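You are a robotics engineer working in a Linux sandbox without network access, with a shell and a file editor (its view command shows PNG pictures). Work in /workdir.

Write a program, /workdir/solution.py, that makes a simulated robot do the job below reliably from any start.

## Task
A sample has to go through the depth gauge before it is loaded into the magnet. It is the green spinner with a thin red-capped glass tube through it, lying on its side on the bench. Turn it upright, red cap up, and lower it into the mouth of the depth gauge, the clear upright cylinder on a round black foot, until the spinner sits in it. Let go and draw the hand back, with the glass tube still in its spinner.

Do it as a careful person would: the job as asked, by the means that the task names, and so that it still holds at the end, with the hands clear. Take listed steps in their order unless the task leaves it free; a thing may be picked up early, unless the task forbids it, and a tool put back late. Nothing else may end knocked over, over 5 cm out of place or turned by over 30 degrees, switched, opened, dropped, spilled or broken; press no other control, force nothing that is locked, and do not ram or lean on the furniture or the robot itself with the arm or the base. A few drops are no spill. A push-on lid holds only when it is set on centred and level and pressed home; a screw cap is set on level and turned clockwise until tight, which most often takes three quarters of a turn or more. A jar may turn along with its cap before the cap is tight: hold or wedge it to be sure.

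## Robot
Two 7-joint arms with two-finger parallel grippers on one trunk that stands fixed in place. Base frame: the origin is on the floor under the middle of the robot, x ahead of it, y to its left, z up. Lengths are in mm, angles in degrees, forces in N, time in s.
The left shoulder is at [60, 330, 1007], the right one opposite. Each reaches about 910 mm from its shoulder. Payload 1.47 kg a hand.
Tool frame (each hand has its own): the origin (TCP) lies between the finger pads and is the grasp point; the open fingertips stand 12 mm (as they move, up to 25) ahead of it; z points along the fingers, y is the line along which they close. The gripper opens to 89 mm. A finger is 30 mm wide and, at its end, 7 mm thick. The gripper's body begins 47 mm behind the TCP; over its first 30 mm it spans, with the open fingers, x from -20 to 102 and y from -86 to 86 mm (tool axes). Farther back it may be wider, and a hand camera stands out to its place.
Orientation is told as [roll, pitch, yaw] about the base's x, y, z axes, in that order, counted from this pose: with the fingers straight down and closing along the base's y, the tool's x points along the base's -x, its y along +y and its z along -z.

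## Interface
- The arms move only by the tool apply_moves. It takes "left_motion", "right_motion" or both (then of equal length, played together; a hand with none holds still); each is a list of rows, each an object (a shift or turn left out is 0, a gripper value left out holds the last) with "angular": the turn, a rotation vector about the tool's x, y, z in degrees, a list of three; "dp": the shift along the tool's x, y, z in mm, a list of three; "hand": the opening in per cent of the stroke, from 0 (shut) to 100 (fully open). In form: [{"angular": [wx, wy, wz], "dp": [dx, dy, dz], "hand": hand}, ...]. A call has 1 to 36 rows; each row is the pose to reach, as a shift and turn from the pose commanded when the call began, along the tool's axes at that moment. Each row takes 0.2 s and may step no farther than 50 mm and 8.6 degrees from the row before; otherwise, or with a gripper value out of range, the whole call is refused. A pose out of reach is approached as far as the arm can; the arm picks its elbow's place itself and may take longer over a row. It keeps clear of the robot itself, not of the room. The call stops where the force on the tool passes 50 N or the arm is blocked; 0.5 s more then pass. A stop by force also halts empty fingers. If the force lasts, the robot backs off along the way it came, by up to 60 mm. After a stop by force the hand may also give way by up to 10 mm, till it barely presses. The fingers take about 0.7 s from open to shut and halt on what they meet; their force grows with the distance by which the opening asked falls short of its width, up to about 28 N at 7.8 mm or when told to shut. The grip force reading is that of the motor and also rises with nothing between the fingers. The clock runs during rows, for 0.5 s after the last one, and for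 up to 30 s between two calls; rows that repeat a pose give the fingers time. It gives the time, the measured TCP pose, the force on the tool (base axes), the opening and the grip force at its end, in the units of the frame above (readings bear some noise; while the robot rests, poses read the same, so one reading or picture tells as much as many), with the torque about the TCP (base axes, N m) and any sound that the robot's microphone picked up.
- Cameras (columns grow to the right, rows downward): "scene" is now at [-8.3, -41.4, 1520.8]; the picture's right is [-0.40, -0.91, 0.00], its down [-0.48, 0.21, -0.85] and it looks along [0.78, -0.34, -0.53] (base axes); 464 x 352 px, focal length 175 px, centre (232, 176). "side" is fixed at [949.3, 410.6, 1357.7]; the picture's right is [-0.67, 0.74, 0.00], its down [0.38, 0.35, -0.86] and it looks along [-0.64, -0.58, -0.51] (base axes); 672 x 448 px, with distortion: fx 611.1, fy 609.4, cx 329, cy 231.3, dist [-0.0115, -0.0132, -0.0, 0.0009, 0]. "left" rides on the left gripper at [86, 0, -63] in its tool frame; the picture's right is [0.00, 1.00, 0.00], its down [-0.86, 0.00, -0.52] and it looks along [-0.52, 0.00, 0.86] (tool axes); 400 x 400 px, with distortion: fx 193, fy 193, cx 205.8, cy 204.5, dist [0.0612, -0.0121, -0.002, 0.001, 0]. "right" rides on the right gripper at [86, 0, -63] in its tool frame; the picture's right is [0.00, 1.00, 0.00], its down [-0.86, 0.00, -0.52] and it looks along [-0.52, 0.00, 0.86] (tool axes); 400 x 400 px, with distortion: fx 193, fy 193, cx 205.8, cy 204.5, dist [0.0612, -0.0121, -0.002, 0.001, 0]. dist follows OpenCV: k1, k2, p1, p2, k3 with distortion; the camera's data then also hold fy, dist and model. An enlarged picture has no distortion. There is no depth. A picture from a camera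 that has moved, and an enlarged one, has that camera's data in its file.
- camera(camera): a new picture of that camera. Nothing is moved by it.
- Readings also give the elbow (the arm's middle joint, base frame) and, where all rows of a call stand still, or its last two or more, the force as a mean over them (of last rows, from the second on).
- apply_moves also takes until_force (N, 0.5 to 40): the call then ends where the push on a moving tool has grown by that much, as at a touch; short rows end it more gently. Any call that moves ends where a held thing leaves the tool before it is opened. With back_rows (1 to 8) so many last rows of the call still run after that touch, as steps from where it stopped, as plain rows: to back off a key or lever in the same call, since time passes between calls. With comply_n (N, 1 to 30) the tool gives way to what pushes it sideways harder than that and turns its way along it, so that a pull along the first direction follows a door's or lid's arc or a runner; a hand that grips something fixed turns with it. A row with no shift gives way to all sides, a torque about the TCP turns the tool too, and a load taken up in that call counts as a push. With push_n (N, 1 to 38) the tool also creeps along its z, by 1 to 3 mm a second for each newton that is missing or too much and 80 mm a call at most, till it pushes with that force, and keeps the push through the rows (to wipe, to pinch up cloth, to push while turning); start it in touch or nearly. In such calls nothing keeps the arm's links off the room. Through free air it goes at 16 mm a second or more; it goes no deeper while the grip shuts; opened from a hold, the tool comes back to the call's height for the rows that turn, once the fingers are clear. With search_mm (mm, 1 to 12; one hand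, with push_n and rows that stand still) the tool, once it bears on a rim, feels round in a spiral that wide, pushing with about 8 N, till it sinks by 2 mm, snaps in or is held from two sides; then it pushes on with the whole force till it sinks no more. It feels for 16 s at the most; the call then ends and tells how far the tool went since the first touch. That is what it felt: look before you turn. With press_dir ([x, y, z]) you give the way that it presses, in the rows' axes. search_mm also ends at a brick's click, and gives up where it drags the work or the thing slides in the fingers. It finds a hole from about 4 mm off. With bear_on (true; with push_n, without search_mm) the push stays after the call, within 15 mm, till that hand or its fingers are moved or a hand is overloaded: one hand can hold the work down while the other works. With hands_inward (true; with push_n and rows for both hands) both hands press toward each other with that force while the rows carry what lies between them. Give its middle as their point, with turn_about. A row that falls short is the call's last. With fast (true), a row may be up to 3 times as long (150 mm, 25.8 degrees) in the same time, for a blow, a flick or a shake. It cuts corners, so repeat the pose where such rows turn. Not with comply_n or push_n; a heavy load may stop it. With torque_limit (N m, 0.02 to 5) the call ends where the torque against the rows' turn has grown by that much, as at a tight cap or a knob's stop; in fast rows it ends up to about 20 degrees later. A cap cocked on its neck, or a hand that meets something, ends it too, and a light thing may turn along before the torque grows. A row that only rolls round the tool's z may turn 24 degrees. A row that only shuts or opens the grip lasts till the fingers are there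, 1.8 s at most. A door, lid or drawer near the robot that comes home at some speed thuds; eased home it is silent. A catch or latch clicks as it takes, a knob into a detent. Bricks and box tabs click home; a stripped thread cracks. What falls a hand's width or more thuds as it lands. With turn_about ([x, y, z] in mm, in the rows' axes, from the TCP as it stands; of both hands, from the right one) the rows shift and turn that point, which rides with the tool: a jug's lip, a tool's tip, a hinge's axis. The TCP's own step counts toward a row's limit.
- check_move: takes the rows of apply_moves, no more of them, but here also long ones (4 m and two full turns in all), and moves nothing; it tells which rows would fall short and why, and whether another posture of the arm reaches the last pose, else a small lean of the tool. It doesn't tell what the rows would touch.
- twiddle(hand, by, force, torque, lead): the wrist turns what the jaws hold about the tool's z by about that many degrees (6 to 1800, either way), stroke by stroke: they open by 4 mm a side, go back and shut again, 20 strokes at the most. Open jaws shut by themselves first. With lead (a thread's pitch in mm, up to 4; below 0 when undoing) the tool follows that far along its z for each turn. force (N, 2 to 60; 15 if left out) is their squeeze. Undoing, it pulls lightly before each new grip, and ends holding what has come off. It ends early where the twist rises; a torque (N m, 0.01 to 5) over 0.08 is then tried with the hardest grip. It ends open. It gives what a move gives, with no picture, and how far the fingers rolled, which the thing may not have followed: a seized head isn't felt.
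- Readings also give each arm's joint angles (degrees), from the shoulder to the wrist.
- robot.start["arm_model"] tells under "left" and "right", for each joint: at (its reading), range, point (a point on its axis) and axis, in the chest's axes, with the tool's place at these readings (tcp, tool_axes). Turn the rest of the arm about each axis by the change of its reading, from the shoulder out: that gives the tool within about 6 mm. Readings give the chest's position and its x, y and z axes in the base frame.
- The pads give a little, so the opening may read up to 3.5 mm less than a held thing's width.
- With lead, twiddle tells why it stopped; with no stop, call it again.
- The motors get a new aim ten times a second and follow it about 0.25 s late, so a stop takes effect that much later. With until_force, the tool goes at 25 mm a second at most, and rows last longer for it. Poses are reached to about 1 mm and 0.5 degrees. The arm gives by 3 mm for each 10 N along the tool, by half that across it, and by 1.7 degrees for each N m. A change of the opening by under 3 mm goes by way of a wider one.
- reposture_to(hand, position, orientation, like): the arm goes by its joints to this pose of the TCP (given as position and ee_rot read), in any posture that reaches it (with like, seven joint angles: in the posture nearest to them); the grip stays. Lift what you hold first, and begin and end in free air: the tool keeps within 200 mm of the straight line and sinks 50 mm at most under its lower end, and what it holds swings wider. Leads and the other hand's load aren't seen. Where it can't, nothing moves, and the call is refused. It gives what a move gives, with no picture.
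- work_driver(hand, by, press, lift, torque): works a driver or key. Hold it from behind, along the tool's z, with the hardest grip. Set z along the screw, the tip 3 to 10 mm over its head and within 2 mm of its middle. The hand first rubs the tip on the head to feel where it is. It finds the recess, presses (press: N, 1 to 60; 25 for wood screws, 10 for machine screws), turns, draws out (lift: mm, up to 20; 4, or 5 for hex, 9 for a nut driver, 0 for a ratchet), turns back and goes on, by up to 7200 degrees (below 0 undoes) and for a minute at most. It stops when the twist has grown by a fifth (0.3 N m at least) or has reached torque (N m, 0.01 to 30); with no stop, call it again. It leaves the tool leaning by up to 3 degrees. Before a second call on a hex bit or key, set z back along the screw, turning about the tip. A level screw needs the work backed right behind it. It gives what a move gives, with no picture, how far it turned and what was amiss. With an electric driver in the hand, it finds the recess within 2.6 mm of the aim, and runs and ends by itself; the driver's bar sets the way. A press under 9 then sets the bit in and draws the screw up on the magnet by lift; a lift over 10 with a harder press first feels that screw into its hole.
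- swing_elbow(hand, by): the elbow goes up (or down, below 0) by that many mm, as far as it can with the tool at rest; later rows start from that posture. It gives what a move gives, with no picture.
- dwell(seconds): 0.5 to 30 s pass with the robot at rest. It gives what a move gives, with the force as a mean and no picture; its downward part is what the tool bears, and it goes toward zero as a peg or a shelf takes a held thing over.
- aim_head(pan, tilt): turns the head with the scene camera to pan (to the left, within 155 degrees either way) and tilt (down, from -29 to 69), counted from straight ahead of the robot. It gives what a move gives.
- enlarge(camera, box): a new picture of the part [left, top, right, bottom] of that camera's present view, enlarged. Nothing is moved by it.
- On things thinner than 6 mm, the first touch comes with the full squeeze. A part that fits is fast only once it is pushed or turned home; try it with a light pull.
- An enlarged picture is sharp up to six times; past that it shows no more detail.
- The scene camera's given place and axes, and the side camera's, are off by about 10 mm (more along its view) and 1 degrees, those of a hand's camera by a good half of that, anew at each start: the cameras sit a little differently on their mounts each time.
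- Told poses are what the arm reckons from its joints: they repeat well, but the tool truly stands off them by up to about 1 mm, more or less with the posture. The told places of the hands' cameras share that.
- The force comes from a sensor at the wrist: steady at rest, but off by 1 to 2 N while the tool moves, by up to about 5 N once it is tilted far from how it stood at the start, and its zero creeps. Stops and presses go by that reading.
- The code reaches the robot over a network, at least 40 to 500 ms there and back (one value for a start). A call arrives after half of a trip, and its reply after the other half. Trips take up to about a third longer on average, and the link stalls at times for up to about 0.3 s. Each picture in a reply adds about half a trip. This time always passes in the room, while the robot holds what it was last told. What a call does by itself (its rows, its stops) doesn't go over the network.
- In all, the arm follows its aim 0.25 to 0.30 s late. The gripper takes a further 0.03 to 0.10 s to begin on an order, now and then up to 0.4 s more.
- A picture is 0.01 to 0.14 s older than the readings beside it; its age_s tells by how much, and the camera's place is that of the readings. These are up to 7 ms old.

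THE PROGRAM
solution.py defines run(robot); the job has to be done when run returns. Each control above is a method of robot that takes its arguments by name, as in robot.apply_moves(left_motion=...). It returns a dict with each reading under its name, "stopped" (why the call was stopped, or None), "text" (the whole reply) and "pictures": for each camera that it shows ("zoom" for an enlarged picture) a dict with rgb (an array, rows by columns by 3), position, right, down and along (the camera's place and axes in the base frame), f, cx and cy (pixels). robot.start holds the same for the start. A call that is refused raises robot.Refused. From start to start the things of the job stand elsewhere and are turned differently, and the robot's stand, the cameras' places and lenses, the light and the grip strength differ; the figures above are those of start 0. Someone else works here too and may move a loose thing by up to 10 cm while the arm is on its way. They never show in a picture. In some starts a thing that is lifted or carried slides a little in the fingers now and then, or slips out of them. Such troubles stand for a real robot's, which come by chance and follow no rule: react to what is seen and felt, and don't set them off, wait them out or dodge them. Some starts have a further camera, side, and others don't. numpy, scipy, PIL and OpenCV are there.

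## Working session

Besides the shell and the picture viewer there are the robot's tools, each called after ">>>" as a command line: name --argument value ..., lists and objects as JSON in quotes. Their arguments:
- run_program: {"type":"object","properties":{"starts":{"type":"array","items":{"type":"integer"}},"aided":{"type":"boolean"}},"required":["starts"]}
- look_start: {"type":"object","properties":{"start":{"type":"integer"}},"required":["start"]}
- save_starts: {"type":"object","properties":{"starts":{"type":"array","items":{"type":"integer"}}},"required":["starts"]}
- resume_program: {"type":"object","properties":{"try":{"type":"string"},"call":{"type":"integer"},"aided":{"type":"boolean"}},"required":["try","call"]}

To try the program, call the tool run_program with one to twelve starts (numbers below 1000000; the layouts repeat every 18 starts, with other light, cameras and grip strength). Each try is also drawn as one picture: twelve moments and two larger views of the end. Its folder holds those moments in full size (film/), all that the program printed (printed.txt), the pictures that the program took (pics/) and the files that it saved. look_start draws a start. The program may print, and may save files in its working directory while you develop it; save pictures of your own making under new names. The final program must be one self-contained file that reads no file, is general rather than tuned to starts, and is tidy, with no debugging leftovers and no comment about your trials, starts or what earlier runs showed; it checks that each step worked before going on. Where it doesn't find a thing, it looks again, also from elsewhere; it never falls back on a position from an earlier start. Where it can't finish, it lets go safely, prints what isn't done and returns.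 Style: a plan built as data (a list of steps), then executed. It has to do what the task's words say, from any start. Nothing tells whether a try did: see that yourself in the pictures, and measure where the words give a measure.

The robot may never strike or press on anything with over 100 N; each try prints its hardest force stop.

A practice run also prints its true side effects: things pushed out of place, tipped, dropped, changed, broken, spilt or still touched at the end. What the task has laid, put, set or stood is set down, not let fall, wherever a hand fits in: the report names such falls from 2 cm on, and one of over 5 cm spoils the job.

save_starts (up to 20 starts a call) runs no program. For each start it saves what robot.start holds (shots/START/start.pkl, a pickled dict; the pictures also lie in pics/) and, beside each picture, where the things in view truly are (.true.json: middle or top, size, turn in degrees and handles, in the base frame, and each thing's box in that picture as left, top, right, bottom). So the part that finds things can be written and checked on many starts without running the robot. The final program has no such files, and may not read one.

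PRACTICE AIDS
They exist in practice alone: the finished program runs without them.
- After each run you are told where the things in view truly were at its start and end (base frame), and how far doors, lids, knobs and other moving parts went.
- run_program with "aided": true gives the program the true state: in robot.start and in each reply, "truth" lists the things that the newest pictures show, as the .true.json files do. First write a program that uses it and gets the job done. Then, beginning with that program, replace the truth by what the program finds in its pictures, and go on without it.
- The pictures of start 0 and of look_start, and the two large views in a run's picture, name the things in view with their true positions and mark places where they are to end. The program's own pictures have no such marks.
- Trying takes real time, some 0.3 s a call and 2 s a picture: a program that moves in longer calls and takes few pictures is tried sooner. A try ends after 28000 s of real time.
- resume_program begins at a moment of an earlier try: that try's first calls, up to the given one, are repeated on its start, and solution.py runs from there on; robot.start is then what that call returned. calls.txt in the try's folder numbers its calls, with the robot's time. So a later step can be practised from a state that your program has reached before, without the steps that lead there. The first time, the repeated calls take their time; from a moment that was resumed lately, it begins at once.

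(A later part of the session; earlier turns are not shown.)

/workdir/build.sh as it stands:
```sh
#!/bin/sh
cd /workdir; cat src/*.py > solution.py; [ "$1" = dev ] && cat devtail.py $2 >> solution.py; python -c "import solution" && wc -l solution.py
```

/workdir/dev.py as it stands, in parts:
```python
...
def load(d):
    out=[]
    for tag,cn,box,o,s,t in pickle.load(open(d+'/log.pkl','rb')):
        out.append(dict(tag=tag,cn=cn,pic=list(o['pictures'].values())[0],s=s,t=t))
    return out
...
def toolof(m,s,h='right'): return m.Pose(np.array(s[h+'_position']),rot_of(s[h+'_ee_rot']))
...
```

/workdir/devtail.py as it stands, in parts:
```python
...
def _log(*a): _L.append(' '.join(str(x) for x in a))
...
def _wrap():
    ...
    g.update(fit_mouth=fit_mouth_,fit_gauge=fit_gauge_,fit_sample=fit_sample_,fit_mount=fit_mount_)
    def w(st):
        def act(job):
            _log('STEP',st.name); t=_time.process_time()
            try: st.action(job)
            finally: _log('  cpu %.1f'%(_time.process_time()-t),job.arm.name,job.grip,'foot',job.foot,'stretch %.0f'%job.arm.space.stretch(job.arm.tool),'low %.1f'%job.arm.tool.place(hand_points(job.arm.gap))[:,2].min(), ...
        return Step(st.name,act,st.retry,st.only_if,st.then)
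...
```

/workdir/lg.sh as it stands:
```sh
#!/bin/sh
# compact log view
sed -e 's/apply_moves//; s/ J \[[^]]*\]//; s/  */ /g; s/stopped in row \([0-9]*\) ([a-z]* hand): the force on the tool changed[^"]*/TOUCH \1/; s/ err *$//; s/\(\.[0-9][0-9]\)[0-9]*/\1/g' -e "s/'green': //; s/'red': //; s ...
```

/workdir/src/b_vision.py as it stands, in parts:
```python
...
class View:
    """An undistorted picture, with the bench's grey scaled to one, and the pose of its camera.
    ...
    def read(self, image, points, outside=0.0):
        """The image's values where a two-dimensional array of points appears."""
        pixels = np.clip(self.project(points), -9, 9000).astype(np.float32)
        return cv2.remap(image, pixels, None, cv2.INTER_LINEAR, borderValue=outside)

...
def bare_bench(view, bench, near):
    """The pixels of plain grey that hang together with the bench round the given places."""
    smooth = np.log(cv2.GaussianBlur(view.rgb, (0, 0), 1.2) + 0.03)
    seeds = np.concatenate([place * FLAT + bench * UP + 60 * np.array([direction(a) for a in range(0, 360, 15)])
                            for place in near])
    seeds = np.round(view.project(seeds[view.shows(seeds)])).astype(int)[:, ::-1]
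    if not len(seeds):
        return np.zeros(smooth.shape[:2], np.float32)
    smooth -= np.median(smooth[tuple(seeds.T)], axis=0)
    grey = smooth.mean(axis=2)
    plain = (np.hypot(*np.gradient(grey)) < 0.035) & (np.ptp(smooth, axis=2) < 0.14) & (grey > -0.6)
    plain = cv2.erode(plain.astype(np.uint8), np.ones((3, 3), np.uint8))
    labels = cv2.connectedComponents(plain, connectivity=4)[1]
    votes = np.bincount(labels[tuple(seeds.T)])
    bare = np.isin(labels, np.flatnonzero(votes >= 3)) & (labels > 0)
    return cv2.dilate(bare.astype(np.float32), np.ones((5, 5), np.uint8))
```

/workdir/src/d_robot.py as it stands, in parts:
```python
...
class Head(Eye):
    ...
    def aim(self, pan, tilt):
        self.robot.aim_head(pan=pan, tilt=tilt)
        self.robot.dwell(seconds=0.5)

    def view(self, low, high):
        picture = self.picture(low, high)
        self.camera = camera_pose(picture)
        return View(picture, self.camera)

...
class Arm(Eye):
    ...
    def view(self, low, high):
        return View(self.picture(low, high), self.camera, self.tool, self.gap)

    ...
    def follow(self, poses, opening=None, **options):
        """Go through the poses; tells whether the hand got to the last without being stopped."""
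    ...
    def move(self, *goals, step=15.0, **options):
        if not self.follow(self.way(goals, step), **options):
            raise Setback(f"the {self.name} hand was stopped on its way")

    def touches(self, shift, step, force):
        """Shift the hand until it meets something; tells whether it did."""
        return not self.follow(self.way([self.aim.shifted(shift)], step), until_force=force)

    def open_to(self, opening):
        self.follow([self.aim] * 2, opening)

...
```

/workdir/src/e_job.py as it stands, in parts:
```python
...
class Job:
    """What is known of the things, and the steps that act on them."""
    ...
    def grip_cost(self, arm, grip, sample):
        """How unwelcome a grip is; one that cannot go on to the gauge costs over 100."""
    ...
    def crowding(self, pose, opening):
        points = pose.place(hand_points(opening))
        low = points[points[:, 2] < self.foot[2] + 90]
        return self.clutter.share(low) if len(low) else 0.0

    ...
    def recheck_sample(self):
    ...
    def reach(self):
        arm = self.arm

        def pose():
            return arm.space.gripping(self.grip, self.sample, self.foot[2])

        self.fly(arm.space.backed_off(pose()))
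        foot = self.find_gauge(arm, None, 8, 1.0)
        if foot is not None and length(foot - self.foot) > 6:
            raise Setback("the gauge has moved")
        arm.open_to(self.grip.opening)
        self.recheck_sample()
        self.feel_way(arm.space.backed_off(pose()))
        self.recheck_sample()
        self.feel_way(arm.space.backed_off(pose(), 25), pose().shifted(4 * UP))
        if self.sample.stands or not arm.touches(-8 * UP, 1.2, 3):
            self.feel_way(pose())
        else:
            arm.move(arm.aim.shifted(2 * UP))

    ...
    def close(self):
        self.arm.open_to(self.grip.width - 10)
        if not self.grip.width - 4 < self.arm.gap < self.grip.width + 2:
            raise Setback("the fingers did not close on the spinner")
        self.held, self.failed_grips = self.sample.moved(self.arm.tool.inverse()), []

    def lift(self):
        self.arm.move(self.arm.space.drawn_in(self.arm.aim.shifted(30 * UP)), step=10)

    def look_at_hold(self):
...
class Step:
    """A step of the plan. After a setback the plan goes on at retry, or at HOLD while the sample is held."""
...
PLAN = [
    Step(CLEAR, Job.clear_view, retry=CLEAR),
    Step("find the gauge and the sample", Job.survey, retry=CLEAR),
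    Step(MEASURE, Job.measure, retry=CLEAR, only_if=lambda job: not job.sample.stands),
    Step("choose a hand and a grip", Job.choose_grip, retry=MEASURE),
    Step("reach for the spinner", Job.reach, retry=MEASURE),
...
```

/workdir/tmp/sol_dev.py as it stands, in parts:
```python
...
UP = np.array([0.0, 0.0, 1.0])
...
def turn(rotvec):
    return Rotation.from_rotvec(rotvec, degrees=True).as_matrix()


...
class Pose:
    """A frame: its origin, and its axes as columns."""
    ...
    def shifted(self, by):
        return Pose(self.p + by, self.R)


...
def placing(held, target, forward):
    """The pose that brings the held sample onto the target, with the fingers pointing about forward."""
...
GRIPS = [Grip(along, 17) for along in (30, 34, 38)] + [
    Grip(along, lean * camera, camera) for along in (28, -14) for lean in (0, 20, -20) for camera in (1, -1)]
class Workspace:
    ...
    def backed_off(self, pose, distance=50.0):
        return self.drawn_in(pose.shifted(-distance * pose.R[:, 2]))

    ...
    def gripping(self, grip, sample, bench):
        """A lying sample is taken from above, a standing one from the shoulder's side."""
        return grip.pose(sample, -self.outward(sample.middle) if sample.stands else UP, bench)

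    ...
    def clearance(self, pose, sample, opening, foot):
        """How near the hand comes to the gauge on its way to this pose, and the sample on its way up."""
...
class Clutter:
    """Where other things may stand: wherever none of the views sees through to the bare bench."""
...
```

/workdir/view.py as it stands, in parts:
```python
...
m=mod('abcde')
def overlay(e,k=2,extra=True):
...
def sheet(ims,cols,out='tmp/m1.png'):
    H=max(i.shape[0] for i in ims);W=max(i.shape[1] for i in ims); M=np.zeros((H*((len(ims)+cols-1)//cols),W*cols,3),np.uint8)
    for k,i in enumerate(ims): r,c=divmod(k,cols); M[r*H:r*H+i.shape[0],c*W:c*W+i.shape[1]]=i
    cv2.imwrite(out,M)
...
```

```bash
cd /workdir && for n in 20 21 22 23 24 25 26 27 28 29 30 31; do echo "== $n"; ./lg.sh 008_start$n | awk '/STEP grip/{exit} {print}' | grep "S#\|uf3" | sed 's/S#\([0-9]*\) \[[^]]*\] ->/\1/; s/right.*->//' | cut -c1-90; done
```

```text
== 20
 2 [694.39 -1.25 801.19] [ 0.1 -0.99 0.09] 0.2 {0.93, 0.98, 0.96}
 10 [698.02 9.89 802.4 ] [ 0.07 -0.99 0.13] -4.1 {0.45, 0.19, 0.0}
 11 [692.43 13.13 812.58] [ 0.09 -0.99 0.09] -0.3 {0.83, 1.0, 0.98}
 12 [692.52 13.24 812.39] [ 0.1 -0.99 0.09] -0.3 {0.91, 1.0, 1.0}
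 16 [692.85 14.68 810.92] [ 0.1 -0.99 0.08] 0.0 {0.93, 0.87, 0.98}
 19 [692.28 14.43 811.05] [ 0.1 -0.99 0.08] 0.1 {0.8, 1.0, 1.0}
 21 [692.95 12.87 812.55] [ 0.1 -0.99 0.09] -0.4 {0.86, 1.0, 0.98}
 22 [692.87 12.78 811.91] [ 0.1 -0.99 0.09] -0.4 {0.98, 1.0, 0.98}
 58.9  [696.6, -22.7, 827.1] F [-0.4, 0.1, 0.9] gap 33.9 ["TOUCH 6"] 
== 21
 2 [636.15 47.79 811.25] [ 0.08 -0.99 0.08] 0.2 {0.98, 1.0, 0.96}
 8 [643.05 52.59 813.41] [ 0.13 -0.99 0.02] 0.2 {0.55, 0.0, 0.06}
 9 [638.24 54.92 822.15] [ 0.22 -0.96 -0.18] -8.1 {0.51, 0.7, 0.04}
 10 [642.27 63.81 811.75] [ 0.1 -0.99 0.09] -0.2 {0.92, 1.0, 1.0}
 13 [642.77 64.95 810.51] [ 0.1 -0.99 0.08] 0.1 {0.95, 0.8, 0.98}
 15 [642.59 64.39 811.1 ] [ 0.1 -0.99 0.08] -0.0 {0.84, 1.0, 1.0}
 16 [642.83 63.62 811.19] [ 0.1 -0.99 0.09] -0.2 {0.98, 1.0, 1.0}
 44.3  [647.0, 24.4, 827.2] F [0.0, -0.1, 0.6] gap 34.1 ["TOUCH 6"] 
== 22
 2 [673.38 -0.46 803.68] [ 0.1 -0.99 0.09] 0.1 {0.95, 0.98, 0.96}
 10 [681.45 7.84 804.99] [ 0.31 -0.94 0.1 ] -0.1 {0.0, 0.17, 0.0}
 11 [692.14 13.22 812.16] [ 0.1 -0.99 0.09] -0.4 {0.91, 1.0, 1.0}
 15 [693.47 14.55 810.57] [ 0.1 -0.99 0.09] -0.2 {0.89, 0.83, 0.98}
 18 [692.81 13.9 809.96] [ 0.1 -0.99 0.09] -0.1 {0.93, 0.85, 0.96}
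 20 [692.83 12.92 810.74] [ 0.1 -0.99 0.09] -0.3 {0.84, 1.0, 1.0}
 21 [692.72 12.51 810.77] [ 0.1 -0.99 0.09] -0.5 {0.96, 1.0, 0.98}
 65.7  [697.0, -22.9, 826.1] F [-0.2, -0.2, 0.7] gap 33.5 ["TOUCH 7"] 
== 23
 2 [688.84 72.99 821.49] [ 0.09 -0.99 0.09] -0.2 {0.96, 0.96, 0.96}
 10 [690.92 65.41 813.98] [-0. -0.97 0.24] 1.7 {1.0, 0.13, 0.23}
 11 [692.51 63.32 812.03] [ 0.1 -0.99 0.08] -0.2 {0.87, 1.0, 1.0}
 15 [693.48 64.63 810.45] [ 0.1 -0.99 0.07] 0.2 {0.98, 0.8, 0.98}
 18 [692.65 64.25 810.54] [ 0.1 -0.99 0.08] 0.1 {0.95, 0.98, 0.98}
 20 [692.99 63.86 810.72] [ 0.1 -0.99 0.08] 0.1 {0.84, 1.0, 1.0}
 21 [693.08 63.64 810.69] [ 0.1 -0.99 0.09] 0.1 {1.0, 1.0, 0.98}
 50.3  [697.1, 28.1, 827.1] F [-0.4, -0.4, 1.3] gap 33.8 ["TOUCH 7"] 
== 24
 2 [694.44 68.11 818.59] [ 0.08 -0.99 0.08] -0.2 {0.95, 0.92, 0.96}
 8 [692.77 63.4 811.65] [ 0.1 -0.99 0.09] -0.2 {0.91, 1.0, 0.98}
 9 [693.03 63.63 811.26] [ 0.1 -0.99 0.08] -0.1 {0.85, 1.0, 1.0}
 12 [693.17 65.22 809.69] [ 0.1 -0.99 0.07] 0.4 {1.0, 0.8, 0.98}
 14 [692.79 64.67 810.57] [ 0.1 -0.99 0.08] 0.1 {0.84, 1.0, 1.0}
 15 [693.17 64.43 810.75] [ 0.09 -0.99 0.09] 0.1 {0.91, 1.0, 1.0}
 38.7  [696.8, 29.5, 827.0] F [0.1, 0.2, 0.9] gap 34.0 ["TOUCH 7"] 
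== 25
 2 [700.22 19.7 808.89] [ 0.1 -0.99 0.08] 0.0 {1.0, 1.0, 0.94}
 7 [692.86 14.23 811.83] [ 0.1 -0.99 0.08] -0.1 {0.91, 0.87, 1.0}
 8 [692.78 14.2 811.89] [ 0.1 -0.99 0.08] -0.2 {0.91, 0.91, 1.0}
 11 [692.87 15.47 810.71] [ 0.1 -0.99 0.08] 0.0 {0.98, 0.83, 0.96}
 13 [692.83 13.92 812.01] [ 0.1 -0.99 0.09] -0.3 {0.84, 1.0, 1.0}
 14 [692.89 13.51 811.73] [ 0.1 -0.99 0.09] -0.4 {1.0, 1.0, 0.98}
 40.1  [697.0, -22.0, 827.4] F [0.5, 0.1, 0.8] gap 33.6 ["TOUCH 7"] 
== 26
 2 [638.22 -30.32 817.35] [ 0.1 -0.99 0.08] 0.3 {0.98, 0.96, 0.96}
 8 [642.83 -35.68 810.22] [ 0.1 -0.99 0.07] 0.1 {0.85, 0.96, 1.0}
 9 [642.86 -35.72 810.15] [ 0.1 -0.99 0.07] 0.1 {0.87, 0.96, 1.0}
 12 [643.34 -35. 810.2 ] [ 0.1 -0.99 0.08] 0.1 {0.87, 0.81, 0.96}
 14 [642.59 -35.54 810.91] [ 0.1 -0.99 0.09] -0.1 {0.82, 1.0, 0.98}
 15 [642.91 -36.45 811.22] [ 0.1 -0.99 0.09] -0.3 {0.98, 1.0, 1.0}
 41.4  [646.4, -72.2, 827.1] F [-0.5, 0.0, 0.8] gap 33.6 ["TOUCH 7"] 
== 27
 2 [586.15 -21.73 816.17] [ 0.09 -0.99 0.08] -0.3 {1.0, 0.98, 0.96}
 8 [593.1 -34.21 807.61] [ 0.09 -0.99 0.1 ] 0.8 {0.85, 0.96, 0.0}
 9 [591.73 -35.59 813.46] [ 0.1 -0.99 0.09] -0.3 {0.96, 0.98, 1.0}
 12 [592.72 -35.95 811.68] [ 0.1 -0.99 0.08] 0.0 {0.95, 0.81, 0.96}
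 14 [592.56 -35.81 812.86] [ 0.1 -0.99 0.08] -0.1 {0.82, 1.0, 0.98}
 15 [592.85 -36.65 812.81] [ 0.09 -0.99 0.09] -0.2 {0.98, 1.0, 0.98}
 36.6  [597.1, -76.0, 828.4] F [-0.5, 0.2, 1.2] gap 34.4 ["TOUCH 7"] 
== 28
 2 [597.76 84.33 826.8 ] [ 0.04 -1. 0.07] -0.5 {0.98, 0.98, 0.98}
 8 [593.83 78.38 826.14] [-0.08 -0.99 0.07] -0.5 {0.06, 0.0, 0.08}
 9 [588.64 63.99 807.71] [ 0.06 -1. 0.07] 0.5 {0.73, 0.96, 1.0}
 12 [587.86 64.03 809.43] [ 0.06 -1. 0.06] 0.5 {1.0, 0.76, 0.94}
 14 [587.54 64.16 809.22] [ 0.05 -1. 0.08] 0.4 {0.76, 1.0, 0.98}
 15 [587.33 63.72 810.03] [ 0.05 -0.99 0.09] 0.2 {0.98, 1.0, 1.0}
 43.2  [589.2, 20.1, 826.6] F [0.0, 0.0, 0.5] gap 33.5 ["TOUCH 6"] 
== 29
 2 [693.49 -4.79 802.12] [ 0.08 -0.99 0.08] 0.2 {0.93, 0.98, 0.96}
 8 [693.46 0.03 813.67] [ 0.07 -0.99 0.14] 0.2 {0.49, 0.0, 0.04}
 9 [693.67 7.86 811.16] [ 0.1 -0.99 0.08] -7.3 {0.55, 0.96, 0.0}
 10 [692.55 14.91 811.39] [ 0.1 -0.99 0.08] 0.0 {0.92, 0.98, 1.0}
 11 [692.7 15.09 811.05] [ 0.1 -0.99 0.08] 0.1 {0.91, 0.98, 1.0}
 14 [692.99 15.13 810.27] [ 0.1 -0.99 0.07] 0.5 {1.0, 0.78, 0.94}
 16 [692.57 15.82 810.49] [ 0.1 -0.99 0.08] 0.3 {0.84, 1.0, 1.0}
 17 [692.66 15.31 810.96] [ 0.1 -0.99 0.09] 0.4 {1.0, 1.0, 0.98}
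 46.3  [696.7, -19.6, 827.9] F [-0.4, -0.3, 0.5] gap 34.0 ["TOUCH 7"] 
== 30
 2 [651.5 -55.72 806.16] [ 0.08 -0.99 0.09] 0.2 {0.96, 0.98, 0.96}
 8 [646.34 -47.21 804.08] [ 0.11 -0.99 0.08] 0.2 {0.47, 0.0, 0.0}
 9 [642.84 -34.76 809.8 ] [ 0.1 -0.99 0.08] 0.1 {0.83, 0.96, 1.0}
 12 [642.69 -34.64 809.23] [ 0.1 -0.99 0.07] 0.5 {0.91, 0.8, 0.96}
 14 [642.51 -34.76 810.05] [ 0.1 -0.99 0.08] 0.2 {0.9, 1.0, 1.0}
 15 [642.55 -34.63 810.19] [ 0.1 -0.99 0.09] 0.2 {0.96, 1.0, 1.0}
 40.7  [645.9, -70.0, 827.1] F [0.0, 0.0, 0.4] gap 33.7 ["TOUCH 6"] 
== 31
 2 [686.88 -24.26 814.98] [ 0.1 -0.99 0.08] -0.2 {0.98, 0.96, 0.96}
 8 [694.26 -31.78 808.53] [ 0.01 -0.96 0.27] 6.4 {0.96, 0.58, 0.08}
 9 [693.4 -35.85 811.5 ] [ 0.12 -0.99 0.08] -0.1 {0.91, 0.96, 1.0}
 12 [693.17 -35.83 811.14] [ 0.11 -0.99 0.09] -0.1 {0.98, 0.83, 0.96}
 14 [693.18 -37.54 813.25] [ 0.12 -0.99 0.09] -0.5 {0.88, 1.0, 0.98}
 15 [693.15 -37.82 811.87] [ 0.11 -0.99 0.09] -0.5 {0.93, 1.0, 0.98}
 41.0  [698.5, -81.0, 827.7] F [-0.3, -0.1, 0.7] gap 33.5 ["TOUCH 7"] 
```

```bash
cd /workdir && python - <<'EOF'
p='/workdir/src/e_job.py'; s=open(p).read()
s=s.replace("arm.touches(-8 * UP, 1.2, 3)","arm.touches(-11 * UP, 1.2, 3)").replace("arm.move(arm.aim.shifted(2 * UP))","arm.move(arm.aim.shifted(1.6 * UP))")
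open(p,'w').write(s)
p='/workdir/devtail.py'; s=open(p).read()
s=s.replace("    def w(st):","""    ca=Clutter.add
    def add(self,view,foot,sample):
        ca(self,view,foot,sample); im=np.clip(view.rgb[...,::-1]*190,0,255); b=self.views[-1][1]; im[b<.5]*=[.6,.6,1.2]
        _PICS.append(dict(n=len(_PICS),k={},pic=dict(rgb=np.clip(im[...,::-1],0,255).astype(np.uint8)),clutter=True)); _log('      C#%d'%(len(_PICS)-1))
    Clutter.add=add
    bg=Job.best_grip
    def best_grip(self,arms):
        for a in arms:
            _log('      costs',a.name,np.array([self.grip_cost(a,g,self.sample) for g in GRIPS]).round(0),[(round(float(a.space.clearance(P,self.sample,g.opening,self.foot)),1),round(float(self.crowding(P,g.opening)),3)) for g in GRIPS[:3] for P in [a.space.gripping(g,self.sample,self.foot[2])]])
        return bg(self,arms)
    Job.best_grip=best_grip
    def w(st):""")
open(p,'w').write(s)
EOF
cat > tmp/cycle.py <<'EOF'

def _cyc(self):
    arm=self.arm
    for i in range(14):
        self.close(); g0=arm.gap; self.lift(); g1=arm.gap; self.look_at_hold(); h0=self.held
        a=arm.aim; arm.follow([a.shifted(d) for d in (20*UP,0*UP,20*UP-[15,0,0],0*UP)]); self.look_at_hold()
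        _log('CYCLE',self.grip.along,g0,g1,arm.gap,h0.middle,self.held.middle-h0.middle)
        t=self.sample; pose=placing(self.held,t,turn(2.5*t.axis)@-UP)
        arm.move(pose.shifted(1*UP)); self.held=None; arm.open_to(34)
        self.grip=GRIPS[2 if i%2 else 0]
        P=lambda: arm.space.gripping(self.grip,self.sample,self.foot[2])
        arm.move(arm.space.backed_off(P(),40)); self.recheck_sample(); arm.move(P().shifted(4*UP)); arm.touches(-11*UP,1.2,3); arm.move(arm.aim.shifted(1.6*UP))
    raise RuntimeError('end')
PLAN[:]=[Step(s.name,_cyc,s.retry) if s.action is Job.close else s for s in PLAN]
_run2=run
def run(robot):
    try: _run2(robot)
    except RuntimeError: pass
EOF
./build.sh dev tmp/cycle.py
```

```text
1347 solution.py
```

>>> run_program --starts '[21,30,9]' --aided true

```text
start 21: the program ran to its end; ended at 250 s after 173 calls; force stops 0; side effects: none; picture: runs/009_start21/film.png
truly, at the start (base frame, mm): loaded spinner middle [643.0, 65.0, 811.0], turned -11.0 degrees; depth gauge top [736.0, 90.0, 881.0], turned -90.0 degrees; tube cap middle [650.0, -6.0, 817.0], turned -11.0 degrees; mounted red-capped tube middle [641.0, 80.0, 810.0], turned -11.0 degrees
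truly, at the end (base frame, mm): loaded spinner middle [736.0, 91.0, 918.0], turned 78.0 degrees; depth gauge top [736.0, 90.0, 881.0], turned -90.0 degrees; tube cap middle [711.0, 516.0, 982.0], turned -90.0 degrees; tube cap middle [711.0, 548.0, 982.0], turned -90.0 degrees; tube cap middle [711.0, 580.0, 982.0], turned -90.0 degrees
Could not grip the spinner: the sample has moved.
Could not grip the spinner: the right arm fell short of a pose.
Done: the spinner sits upright in the depth gauge with its tube, and the hands are clear.

start 30: the program ran to its end; ended at 494 s after 397 calls; force stops 0; side effects: none; picture: runs/009_start30/film.png
truly, at the start (base frame, mm): loaded spinner middle [643.0, -35.0, 811.0], turned -11.0 degrees; depth gauge top [762.0, -10.0, 881.0], turned -90.0 degrees; tube cap middle [650.0, -106.0, 817.0], turned -11.0 degrees
truly, at the end (base frame, mm): loaded spinner middle [653.0, -58.0, 812.0], turned 2.0 degrees; depth gauge top [762.0, -10.0, 881.0], turned -90.0 degrees; tube cap middle [661.0, -128.0, 817.0], turned 2.0 degrees; mounted red-capped tube middle [651.0, -42.0, 810.0], turned 2.0 degrees; depth gauge middle [762.0, -10.0, 865.0], turned -90.0 degrees; vial rack middle [860.0, -205.0, 812.0], turned -90.0 degrees; sample vial middle [885.0, -136.0, 834.0], turned -90.0 degrees; vial cap middle [885.0, -136.0, 861.0], turned -90.0 degrees; bare spinner middle [752.0, 155.0, 843.0], turned -30.0 degrees; spinner block middle [752.0, 200.0, 828.0], turned -90.0 degrees; bare spinner middle [752.0, 200.0, 843.0], turned -49.0 degrees; bare spinner middle [752.0, 245.0, 843.0], turned -71.0 degrees; tube cap middle [737.0, 416.0, 982.0], turned -90.0 degrees; bare spinner middle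 [752.0, 290.0, 843.0], turned -90.0 degrees; tube cap middle [737.0, 448.0, 982.0], turned -90.0 degrees; parts tray middle [1070.0, -150.0, 812.0], turned -87.0 degrees
Could not grip the spinner: the sample has moved.
Could not grip the spinner: the sample has moved.

start 9: the program ran to its end; ended at 568 s after 523 calls; force stops 0; side effects: none; picture: runs/009_start9/film.png
truly, at the start (base frame, mm): loaded spinner middle [593.0, -35.0, 811.0], turned -11.0 degrees; depth gauge top [667.0, -10.0, 881.0], turned -90.0 degrees; bare spinner middle [657.0, 155.0, 843.0], turned -30.0 degrees; bare spinner middle [657.0, 200.0, 843.0], turned -49.0 degrees; tube cap middle [642.0, 416.0, 982.0], turned -90.0 degrees; tube cap middle [600.0, -106.0, 817.0], turned -11.0 degrees
truly, at the end (base frame, mm): loaded spinner middle [534.0, -75.0, 812.0], turned 164.0 degrees; depth gauge top [667.0, -10.0, 881.0], turned -90.0 degrees; tube cap middle [514.0, -143.0, 817.0], turned 164.0 degrees; mounted red-capped tube middle [538.0, -59.0, 810.0], turned 164.0 degrees; depth gauge middle [667.0, -10.0, 865.0], turned -90.0 degrees; vial rack middle [810.0, -205.0, 812.0], turned -90.0 degrees; bare spinner middle [657.0, 155.0, 843.0], turned -30.0 degrees; tube cap middle [642.0, 416.0, 982.0], turned -90.0 degrees; tube cap middle [642.0, 448.0, 982.0], turned -90.0 degrees; tube cap middle [642.0, 480.0, 982.0], turned -90.0 degrees; spinner block middle [657.0, 200.0, 828.0], turned -90.0 degrees; bare spinner middle [657.0, 200.0, 843.0], turned -49.0 degrees; tube cap middle [642.0, 512.0, 982.0], turned -90.0 degrees; empty blue-capped tube middle [642.0, 416.0, 895.0], turned -90.0 degrees; tube cap middle [642.0, 544.0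, 982.0], turned -90.0 degrees; empty white-capped tube middle [642.0, 448.0, 895.0], turned -90.0 degrees
Could not grip the spinner: the sample has moved.
Could not grip the spinner: the sample has moved.
Could not grip the spinner: the sample has moved.
```

```bash
cd /workdir && for n in 21 30 9; do echo "== $n"; grep costs runs/009_start$n/mylog.txt | head -2 | sed 's/  */ /g'; grep CYCLE runs/009_start$n/mylog.txt | tr -d '[]' | awk '{printf "%s:%s/%s z%.1f d%.1f; ", $2,$3,$5,$8,$11}'; echo; done; grep -B7 -A6 "fell short of" runs/009_start21/mylog.txt | sed 's/  */ /g' | cut -c1-330; grep -h "C#" runs/009_start9/mylog.txt | head -2;  grep -h "C#" runs/009_start21/mylog.txt | head -2; cat > clut.py <<'EOF'
from view import *
ims=[]
for d in sys.argv[2:]:
    ims+=[overlay(e,1) for e in pickle.load(open(d+'/log.pkl','rb')) if 'clutter' in e][:int(sys.argv[1])]
sheet(ims,min(len(ims),6))
EOF
python clut.py 2 runs/009_start{21,9}
```

```text
== 21
 costs right [ 7. 8. 5. 112. 112. 12. inf inf 115. inf inf 111. inf inf 114.] [(31.0, 0.003), (31.5, 0.003), (33.0, 0.002)]
 costs left [ 9. 10. 7. 114. 114. 14. 113. 114. 117. 111. 112. 113. 116. 117. 116.] [(31.0, 0.003), (31.5, 0.003), (33.0, 0.002)]
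38:24.5/24.5 z26.3 d0.0; 30:24.7/24.7 z24.4 d-0.0; 30:25.2/25.2 z24.3 d0.0; 30:24.5/24.5 z24.9 d-0.0; 38:24.5/24.5 z26.4 d-0.0; 30:24.5/24.5 z24.2 d0.0; 38:24.5/24.5 z26.3 d-0.0; 
== 30
 costs right [ 0. 1. 2. 103. 104. 5. 106. 107. 108. 109. 110. 111. 112. 113. 114.] [(35.9, 0.0), (37.9, 0.0), (40.1, 0.0)]
 costs left [ inf inf inf 105. 106. inf 108. 109. inf 111. 112. inf 114. 115. inf] [(35.9, 0.0), (37.9, 0.0), (40.1, 0.0)]
30:24.5/24.5 z25.3 d-0.0; 30:24.5/24.5 z25.1 d0.0; 38:24.5/24.5 z26.9 d0.0; 30:24.5/24.5 z25.1 d0.0; 30:24.8/24.8 z24.9 d0.0; 30:24.5/24.5 z25.1 d-0.0; 38:25.2/25.2 z26.6 d0.0; 30:24.5/24.5 z25.6 d0.0; 38:24.8/24.8 z27.0 d-0.0; 30:24.5/24.5 z24.8 d-0.0; 38:24.5/24.5 z26.6 d0.0; 30:24.8/24.8 z25.2 d-0.0; 38:24.8/24.8 z26.3 d-0.0; 30:25.2/25.2 z24.9 d0.0; 30:24.5/24.5 z25.5 d-0.0; 38:24.5/24.5 z26.7 d0.0; 30:24.5/24.5 z25.2 d0.0; 38:24.5/24.5 z26.7 d0.0; 30:24.5/24.5 z25.2 d0.0; 38:24.5/24.5 z26.9 d0.0; 30:24.5/24.5 z25.2 d-0.0; 38:24.5/24.5 z27.2 d0.0; 30:24.5/24.5 z25.8 d0.0; 38:25.2/25.2 z27.1 d-0.0; 30:25.2/25.2 z25.1 d0.0; 38:24.8/24.8 z27.1 d-0.0; 30:24.5/24.5 z25.5 d-0.0; 
== 9
 costs right [ 3. 3. 2. 120. 121. 7. inf inf 110. 122. 128. 124. 133. 130. 127.] [(19.5, 0.002), (22.9, 0.001), (26.3, 0.0)]
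 costs left [ 5. inf inf 122. 123. inf inf inf inf 124. 130. 126. 135. 132. 129.] [(19.2, 0.002), (22.0, 0.001), (24.9, 0.0)]
38:24.4/24.4 z27.0 d0.0; 30:24.8/24.8 z24.9 d-0.0; 30:25.2/25.2 z24.8 d-0.0; 30:24.4/24.4 z25.2 d-0.0; 38:24.8/24.8 z26.2 d0.0; 30:24.4/24.4 z25.2 d0.0; 38:25.2/25.2 z26.6 d0.0; 30:24.4/24.4 z25.2 d-0.0; 38:24.4/24.4 z26.9 d0.0; 30:24.4/24.4 z25.2 d0.0; 38:24.8/24.8 z26.6 d0.0; 30:24.4/24.4 z25.3 d0.0; 38:24.4/24.4 z27.1 d0.0; 30:25.2/25.2 z25.1 d0.0; 30:24.8/24.8 z24.9 d0.0; 38:24.4/24.4 z26.6 d0.0; 30:25.2/25.2 z24.5 d-0.0; 38:24.4/24.4 z26.8 d-0.0; 30:24.8/24.8 z24.7 d0.0; 38:25.2/25.2 z26.6 d0.0; 30:24.4/24.4 z24.7 d-0.0; 38:24.4/24.4 z26.8 d-0.0; 30:25.2/25.2 z24.4 d-0.0; 30:24.4/24.4 z25.2 d-0.0; 38:25.2/25.2 z26.7 d0.0; 30:24.4/24.4 z25.0 d0.0; 38:24.4/24.4 z26.9 d0.0; 30:24.8/24.8 z23.9 d-0.0; 38:24.4/24.4 z27.2 d0.0; 30:24.4/24.4 z25.2 d0.0; 38:24.8/24.8 z26.7 d0.0; 30:25.2/25.2 z24.9 d0.0; 38:24.4/24.4 z26.9 d-0.0; 30:24.4/24.4 z25.6 d-0.0; 38:25.2/25.2 z26.8 d-0.0; 30:24.4/24.4 z25.4 d0.1; 
 190.0 apply_moves right 10 {'until_force': 3} [ 2.25 0. 10.77] -> [642.2, 22.4, 827.2] J [21, 47, 11, 74, 3, 55, 113] F [-0.2, -0.4, 0.7] gap 33.6 ["stopped in row 7 (right hand): the force on the tool changed by as much as was asked; the commanded pose now lies on the row's line, as far along as t"] [640. 59. 812.]
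 191.0 apply_moves right 1 {} [-0.33 -0. -1.57] -> [642.3, 22.3, 828.8] J [21, 47, 11, 74, 3, 55, 113] F [-0.2, -0.3, 0.3] gap 33.6 [] [640. 59. 812.]
 192.9 apply_moves right 2 {} [0. 0. 0.] 16.853932584269664 -> [642.3, 22.3, 828.9] J [21, 47, 11, 74, 3, 55, 113] F [-0.2, -0.3, 0.2] gap 24.5 [] [640. 59. 811.]
 194.5 apply_moves right 4 {} [ -6.14 -0. -29.37] -> [642.0, 21.9, 859.1] J [21, 45, 11, 73, 4, 58, 113] F [0.1, -0.2, 0.0] gap 24.5 [] [639. 59. 842.]
 S#52 [639.55 57.9 842.47] -> [639.69 58.1 841.53] [ 0.06 -0.99 0.08] -0.2 {'green': 1.0, 'red': 1.0, 'dark': 0.81} err [ 0.69 -0.9 -0.47] held [-32. 0.03 24.5 ] 16.3
 196.5 apply_moves right 4 {} [0. 0. 0.] -> [643.3, 23.0, 863.5] J [21, 44, 10, 72, 4, 58, 113] F [-0.1, -0.6, 1.9] gap 24.5 [] [641. 60. 846.]
 cpu 1.5 right Grip(along=30, lean=17, camera=1) foot [736.39 90.19 799.64] stretch 590 low 836.0 height 46.4
PRINT Could not grip the spinner: the right arm fell short of a pose.
 198.8 dwell right 0 {'seconds': 1.5} -> [642.4, 21.9, 858.4] J [21, 45, 10, 72, 4, 58, 113] F [-0.1, -0.1, 0.5] gap 24.5 [] [640. 59. 841.]
STEP see how the sample sits in the fingers
 S#53 [640.09 58.1 840.83] -> [640.08 58.09 840.83] [ 0.06 -0.99 0.08] -0.2 {'green': 1.0, 'red': 1.0, 'dark': 0.81} err [ 0.08 -0.91 -0.17] held [-31.99 0.05 24.51] 16.3
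 cpu 0.1 right Grip(along=30, lean=17, camera=1) foot [736.39 90.19 799.64] stretch 590 low 831.0 height 41.2
STEP turn the sample upright over the gauge
 207.4 apply_moves right 32 {} [-100.93 -85.49 -213.47] -> [723.7, 83.0, 1088.5] J [18, 35, 12, 70, -134, -2, 126] F [-0.9, -0.2, 0.1] gap 24.5 [] [ 736. 91. 1051.]
      C#10
      C#14
      C#10
      C#14
```

View /workdir/tmp/m1.png

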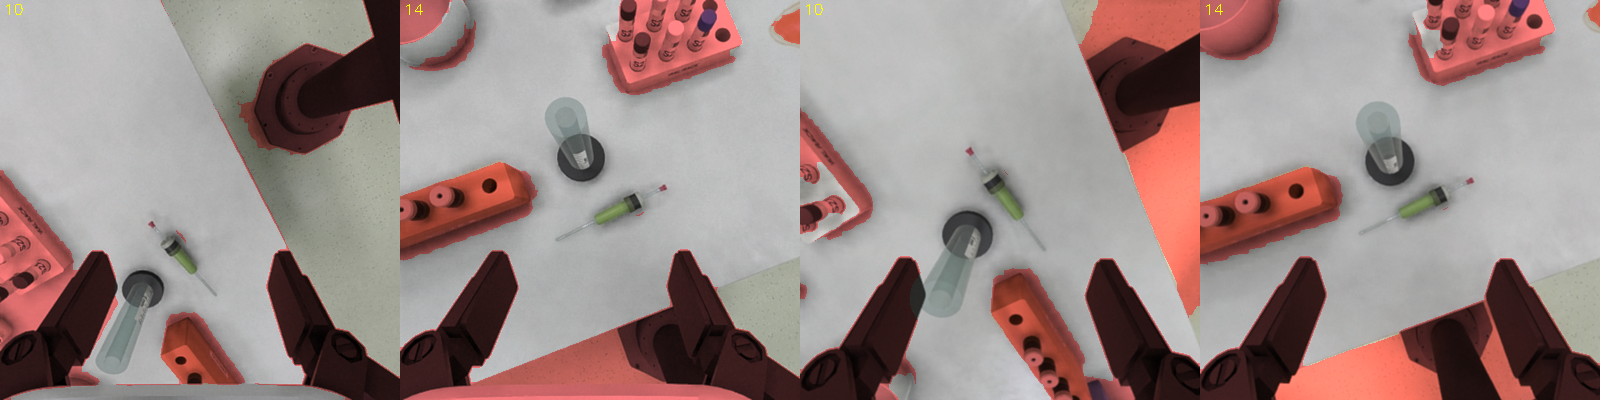

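```bash
cd /workdir && cat > t7.py <<'EOF'
from view import *
import glob,re
ims=[]
for d in sorted(glob.glob('runs/008_*')):
    L=pickle.load(open(d+'/log.pkl','rb'))
    ov=[i for i,e in enumerate(L) if e['k'].get('box')==[0,0,400,400]][:2]
    G=[e['out'] for e in L if e.get('kind')=='G'][-1]; S=[e['out'][0] for e in L[ov[1]:] if e.get('kind')=='S'][0]
    for i in ov:
        e=L[i]; cam=m.Pose(*L[i+1]['cam']); v=m.View(e['pic'],cam,toolof(m,e['s']),89)
        b=m.bare_bench(v,800,[G,S]); im=np.clip(v.rgb[...,::-1]*190,0,255); im[b<.5]*=[.6,.6,1.2]; ims.append(cv2.resize(np.clip(im,0,255).astype(np.uint8),(240,240),interpolation=cv2.INTER_AREA))
sheet(ims,8)
EOF
sed -i 's/np.ptp(smooth, axis=2) < 0.14/np.ptp(smooth, axis=2) < 0.07/' src/b_vision.py; python t7.py; ./lg.sh 008_start29 | awk '/STEP lay/{p=1} /STEP choose/{p=0} p' | cut -c1-170
```

```text
STEP lay the sample down for a better grip
 54.1 right 12 [ -34.25 25.11 -108.52] -> [669.7, -11.9, 973.0] F [-0.1, 0.0, -0.7] gap 24.3
 55.4 dwell right 0 {'seconds': 0.5} -> [669.8, -11.8, 973.0] F [0.0, -0.2, -0.1] gap 24.3
 61.6 right 14 {uf4} [ 29.06 -0.13 132.48] -> [670.0, -11.5, 837.9] F [-0.1, 0.2, -0.3] gap 24.3
 64.3 right 12 {uf3} [ 3. -0.01 13.67] -> [670.6, -11.3, 829.9] F [0.0, -0.3, 0.2] gap 24.3 ["TOUCH 10"] 
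 65.9 right 3 [-0.11 0. -0.49] 38.20 -> [670.3, -11.2, 830.6] F [0.0, -0.2, -0.2] gap 33.5
 68.0 right 6 [ 0. 0. -50.] -> [663.2, -20.2, 878.5] F [-0.1, -0.3, -0.4] gap 33.5
 75.5 right 34 [ 350.83 20.35 -356.09] -> [380.1, -329.7, 1151.3] F [-0.1, 0.1, -0.4] gap 33.5
 76.8 dwell right 0 {'seconds': 0.5} -> [380.2, -329.6, 1151.3] F [-0.2, -0.2, -0.1] gap 33.5
STEP measure the gauge and the sample from close by
 83.2 left 28 [ 223.28 -239.95 133.33] -> [620.5, 107.0, 1018.2] F [-0.5, 0.7, -1.5] gap 88.8
 84.5 dwell right 0 {'seconds': 0.5} -> [380.2, -329.6, 1151.3] F [-0.1, 0.3, -0.1] gap 33.5
 M#20 [2.07 5.42 1.43] [-0.41 -0.31 0.55] 0.96
 G#22 [880.81 86.45 799.67] -> [880.81 86.45 799.67] 0.0
 G#23 [366. 104. 799.67] -> [340.85 97.68 776.04] 0.17
 G#24 [830. 72. 799.67] -> [829.18 72.12 802.1 ] 0.09
 G#25 [862. 214. 799.67] -> [867.27 217.48 788.79] 0.13
 S#26 [692.66 15.31 811.07] -> [693.35 15.5 809.5 ] [-0.63 -0.77 0.08] 0.2 {0.98, 0.78, 0.96}
 91.5 left 14 [-117.51 30.24 -11.8 ] -> [704.3, 21.0, 998.7] F [-1.1, -0.6, 0.4] gap 88.8
 92.8 dwell right 0 {'seconds': 0.5} -> [380.2, -329.6, 1151.3] F [-0.4, 0.1, -0.3] gap 33.5
 G#28 [880.81 86.45 799.67] -> [880.37 86.18 799.82] 0.87
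 S#29 [693.35 15.5 809.5 ] -> [693.02 15.55 809.98] [-0.63 -0.77 0.08] 0.2 {1.0, 0.78, 0.96}
 98.9 left 19 [ 7.77 -96.06 -17.2 ] -> [668.2, 111.0, 1017.5] F [0.9, 1.0, 0.1] gap 88.8
 100.2 dwell right 0 {'seconds': 0.5} -> [380.2, -329.5, 1151.3] F [-0.1, 0.2, -0.1] gap 33.5
 G#31 [880.37 86.18 799.82] -> [879.93 86.11 798.88] 1.0
 S#32 [693.02 15.55 809.98] -> [692.25 15.81 810.66] [-0.63 -0.77 0.08] 0.1 {0.95, 1.0, 0.96}
```

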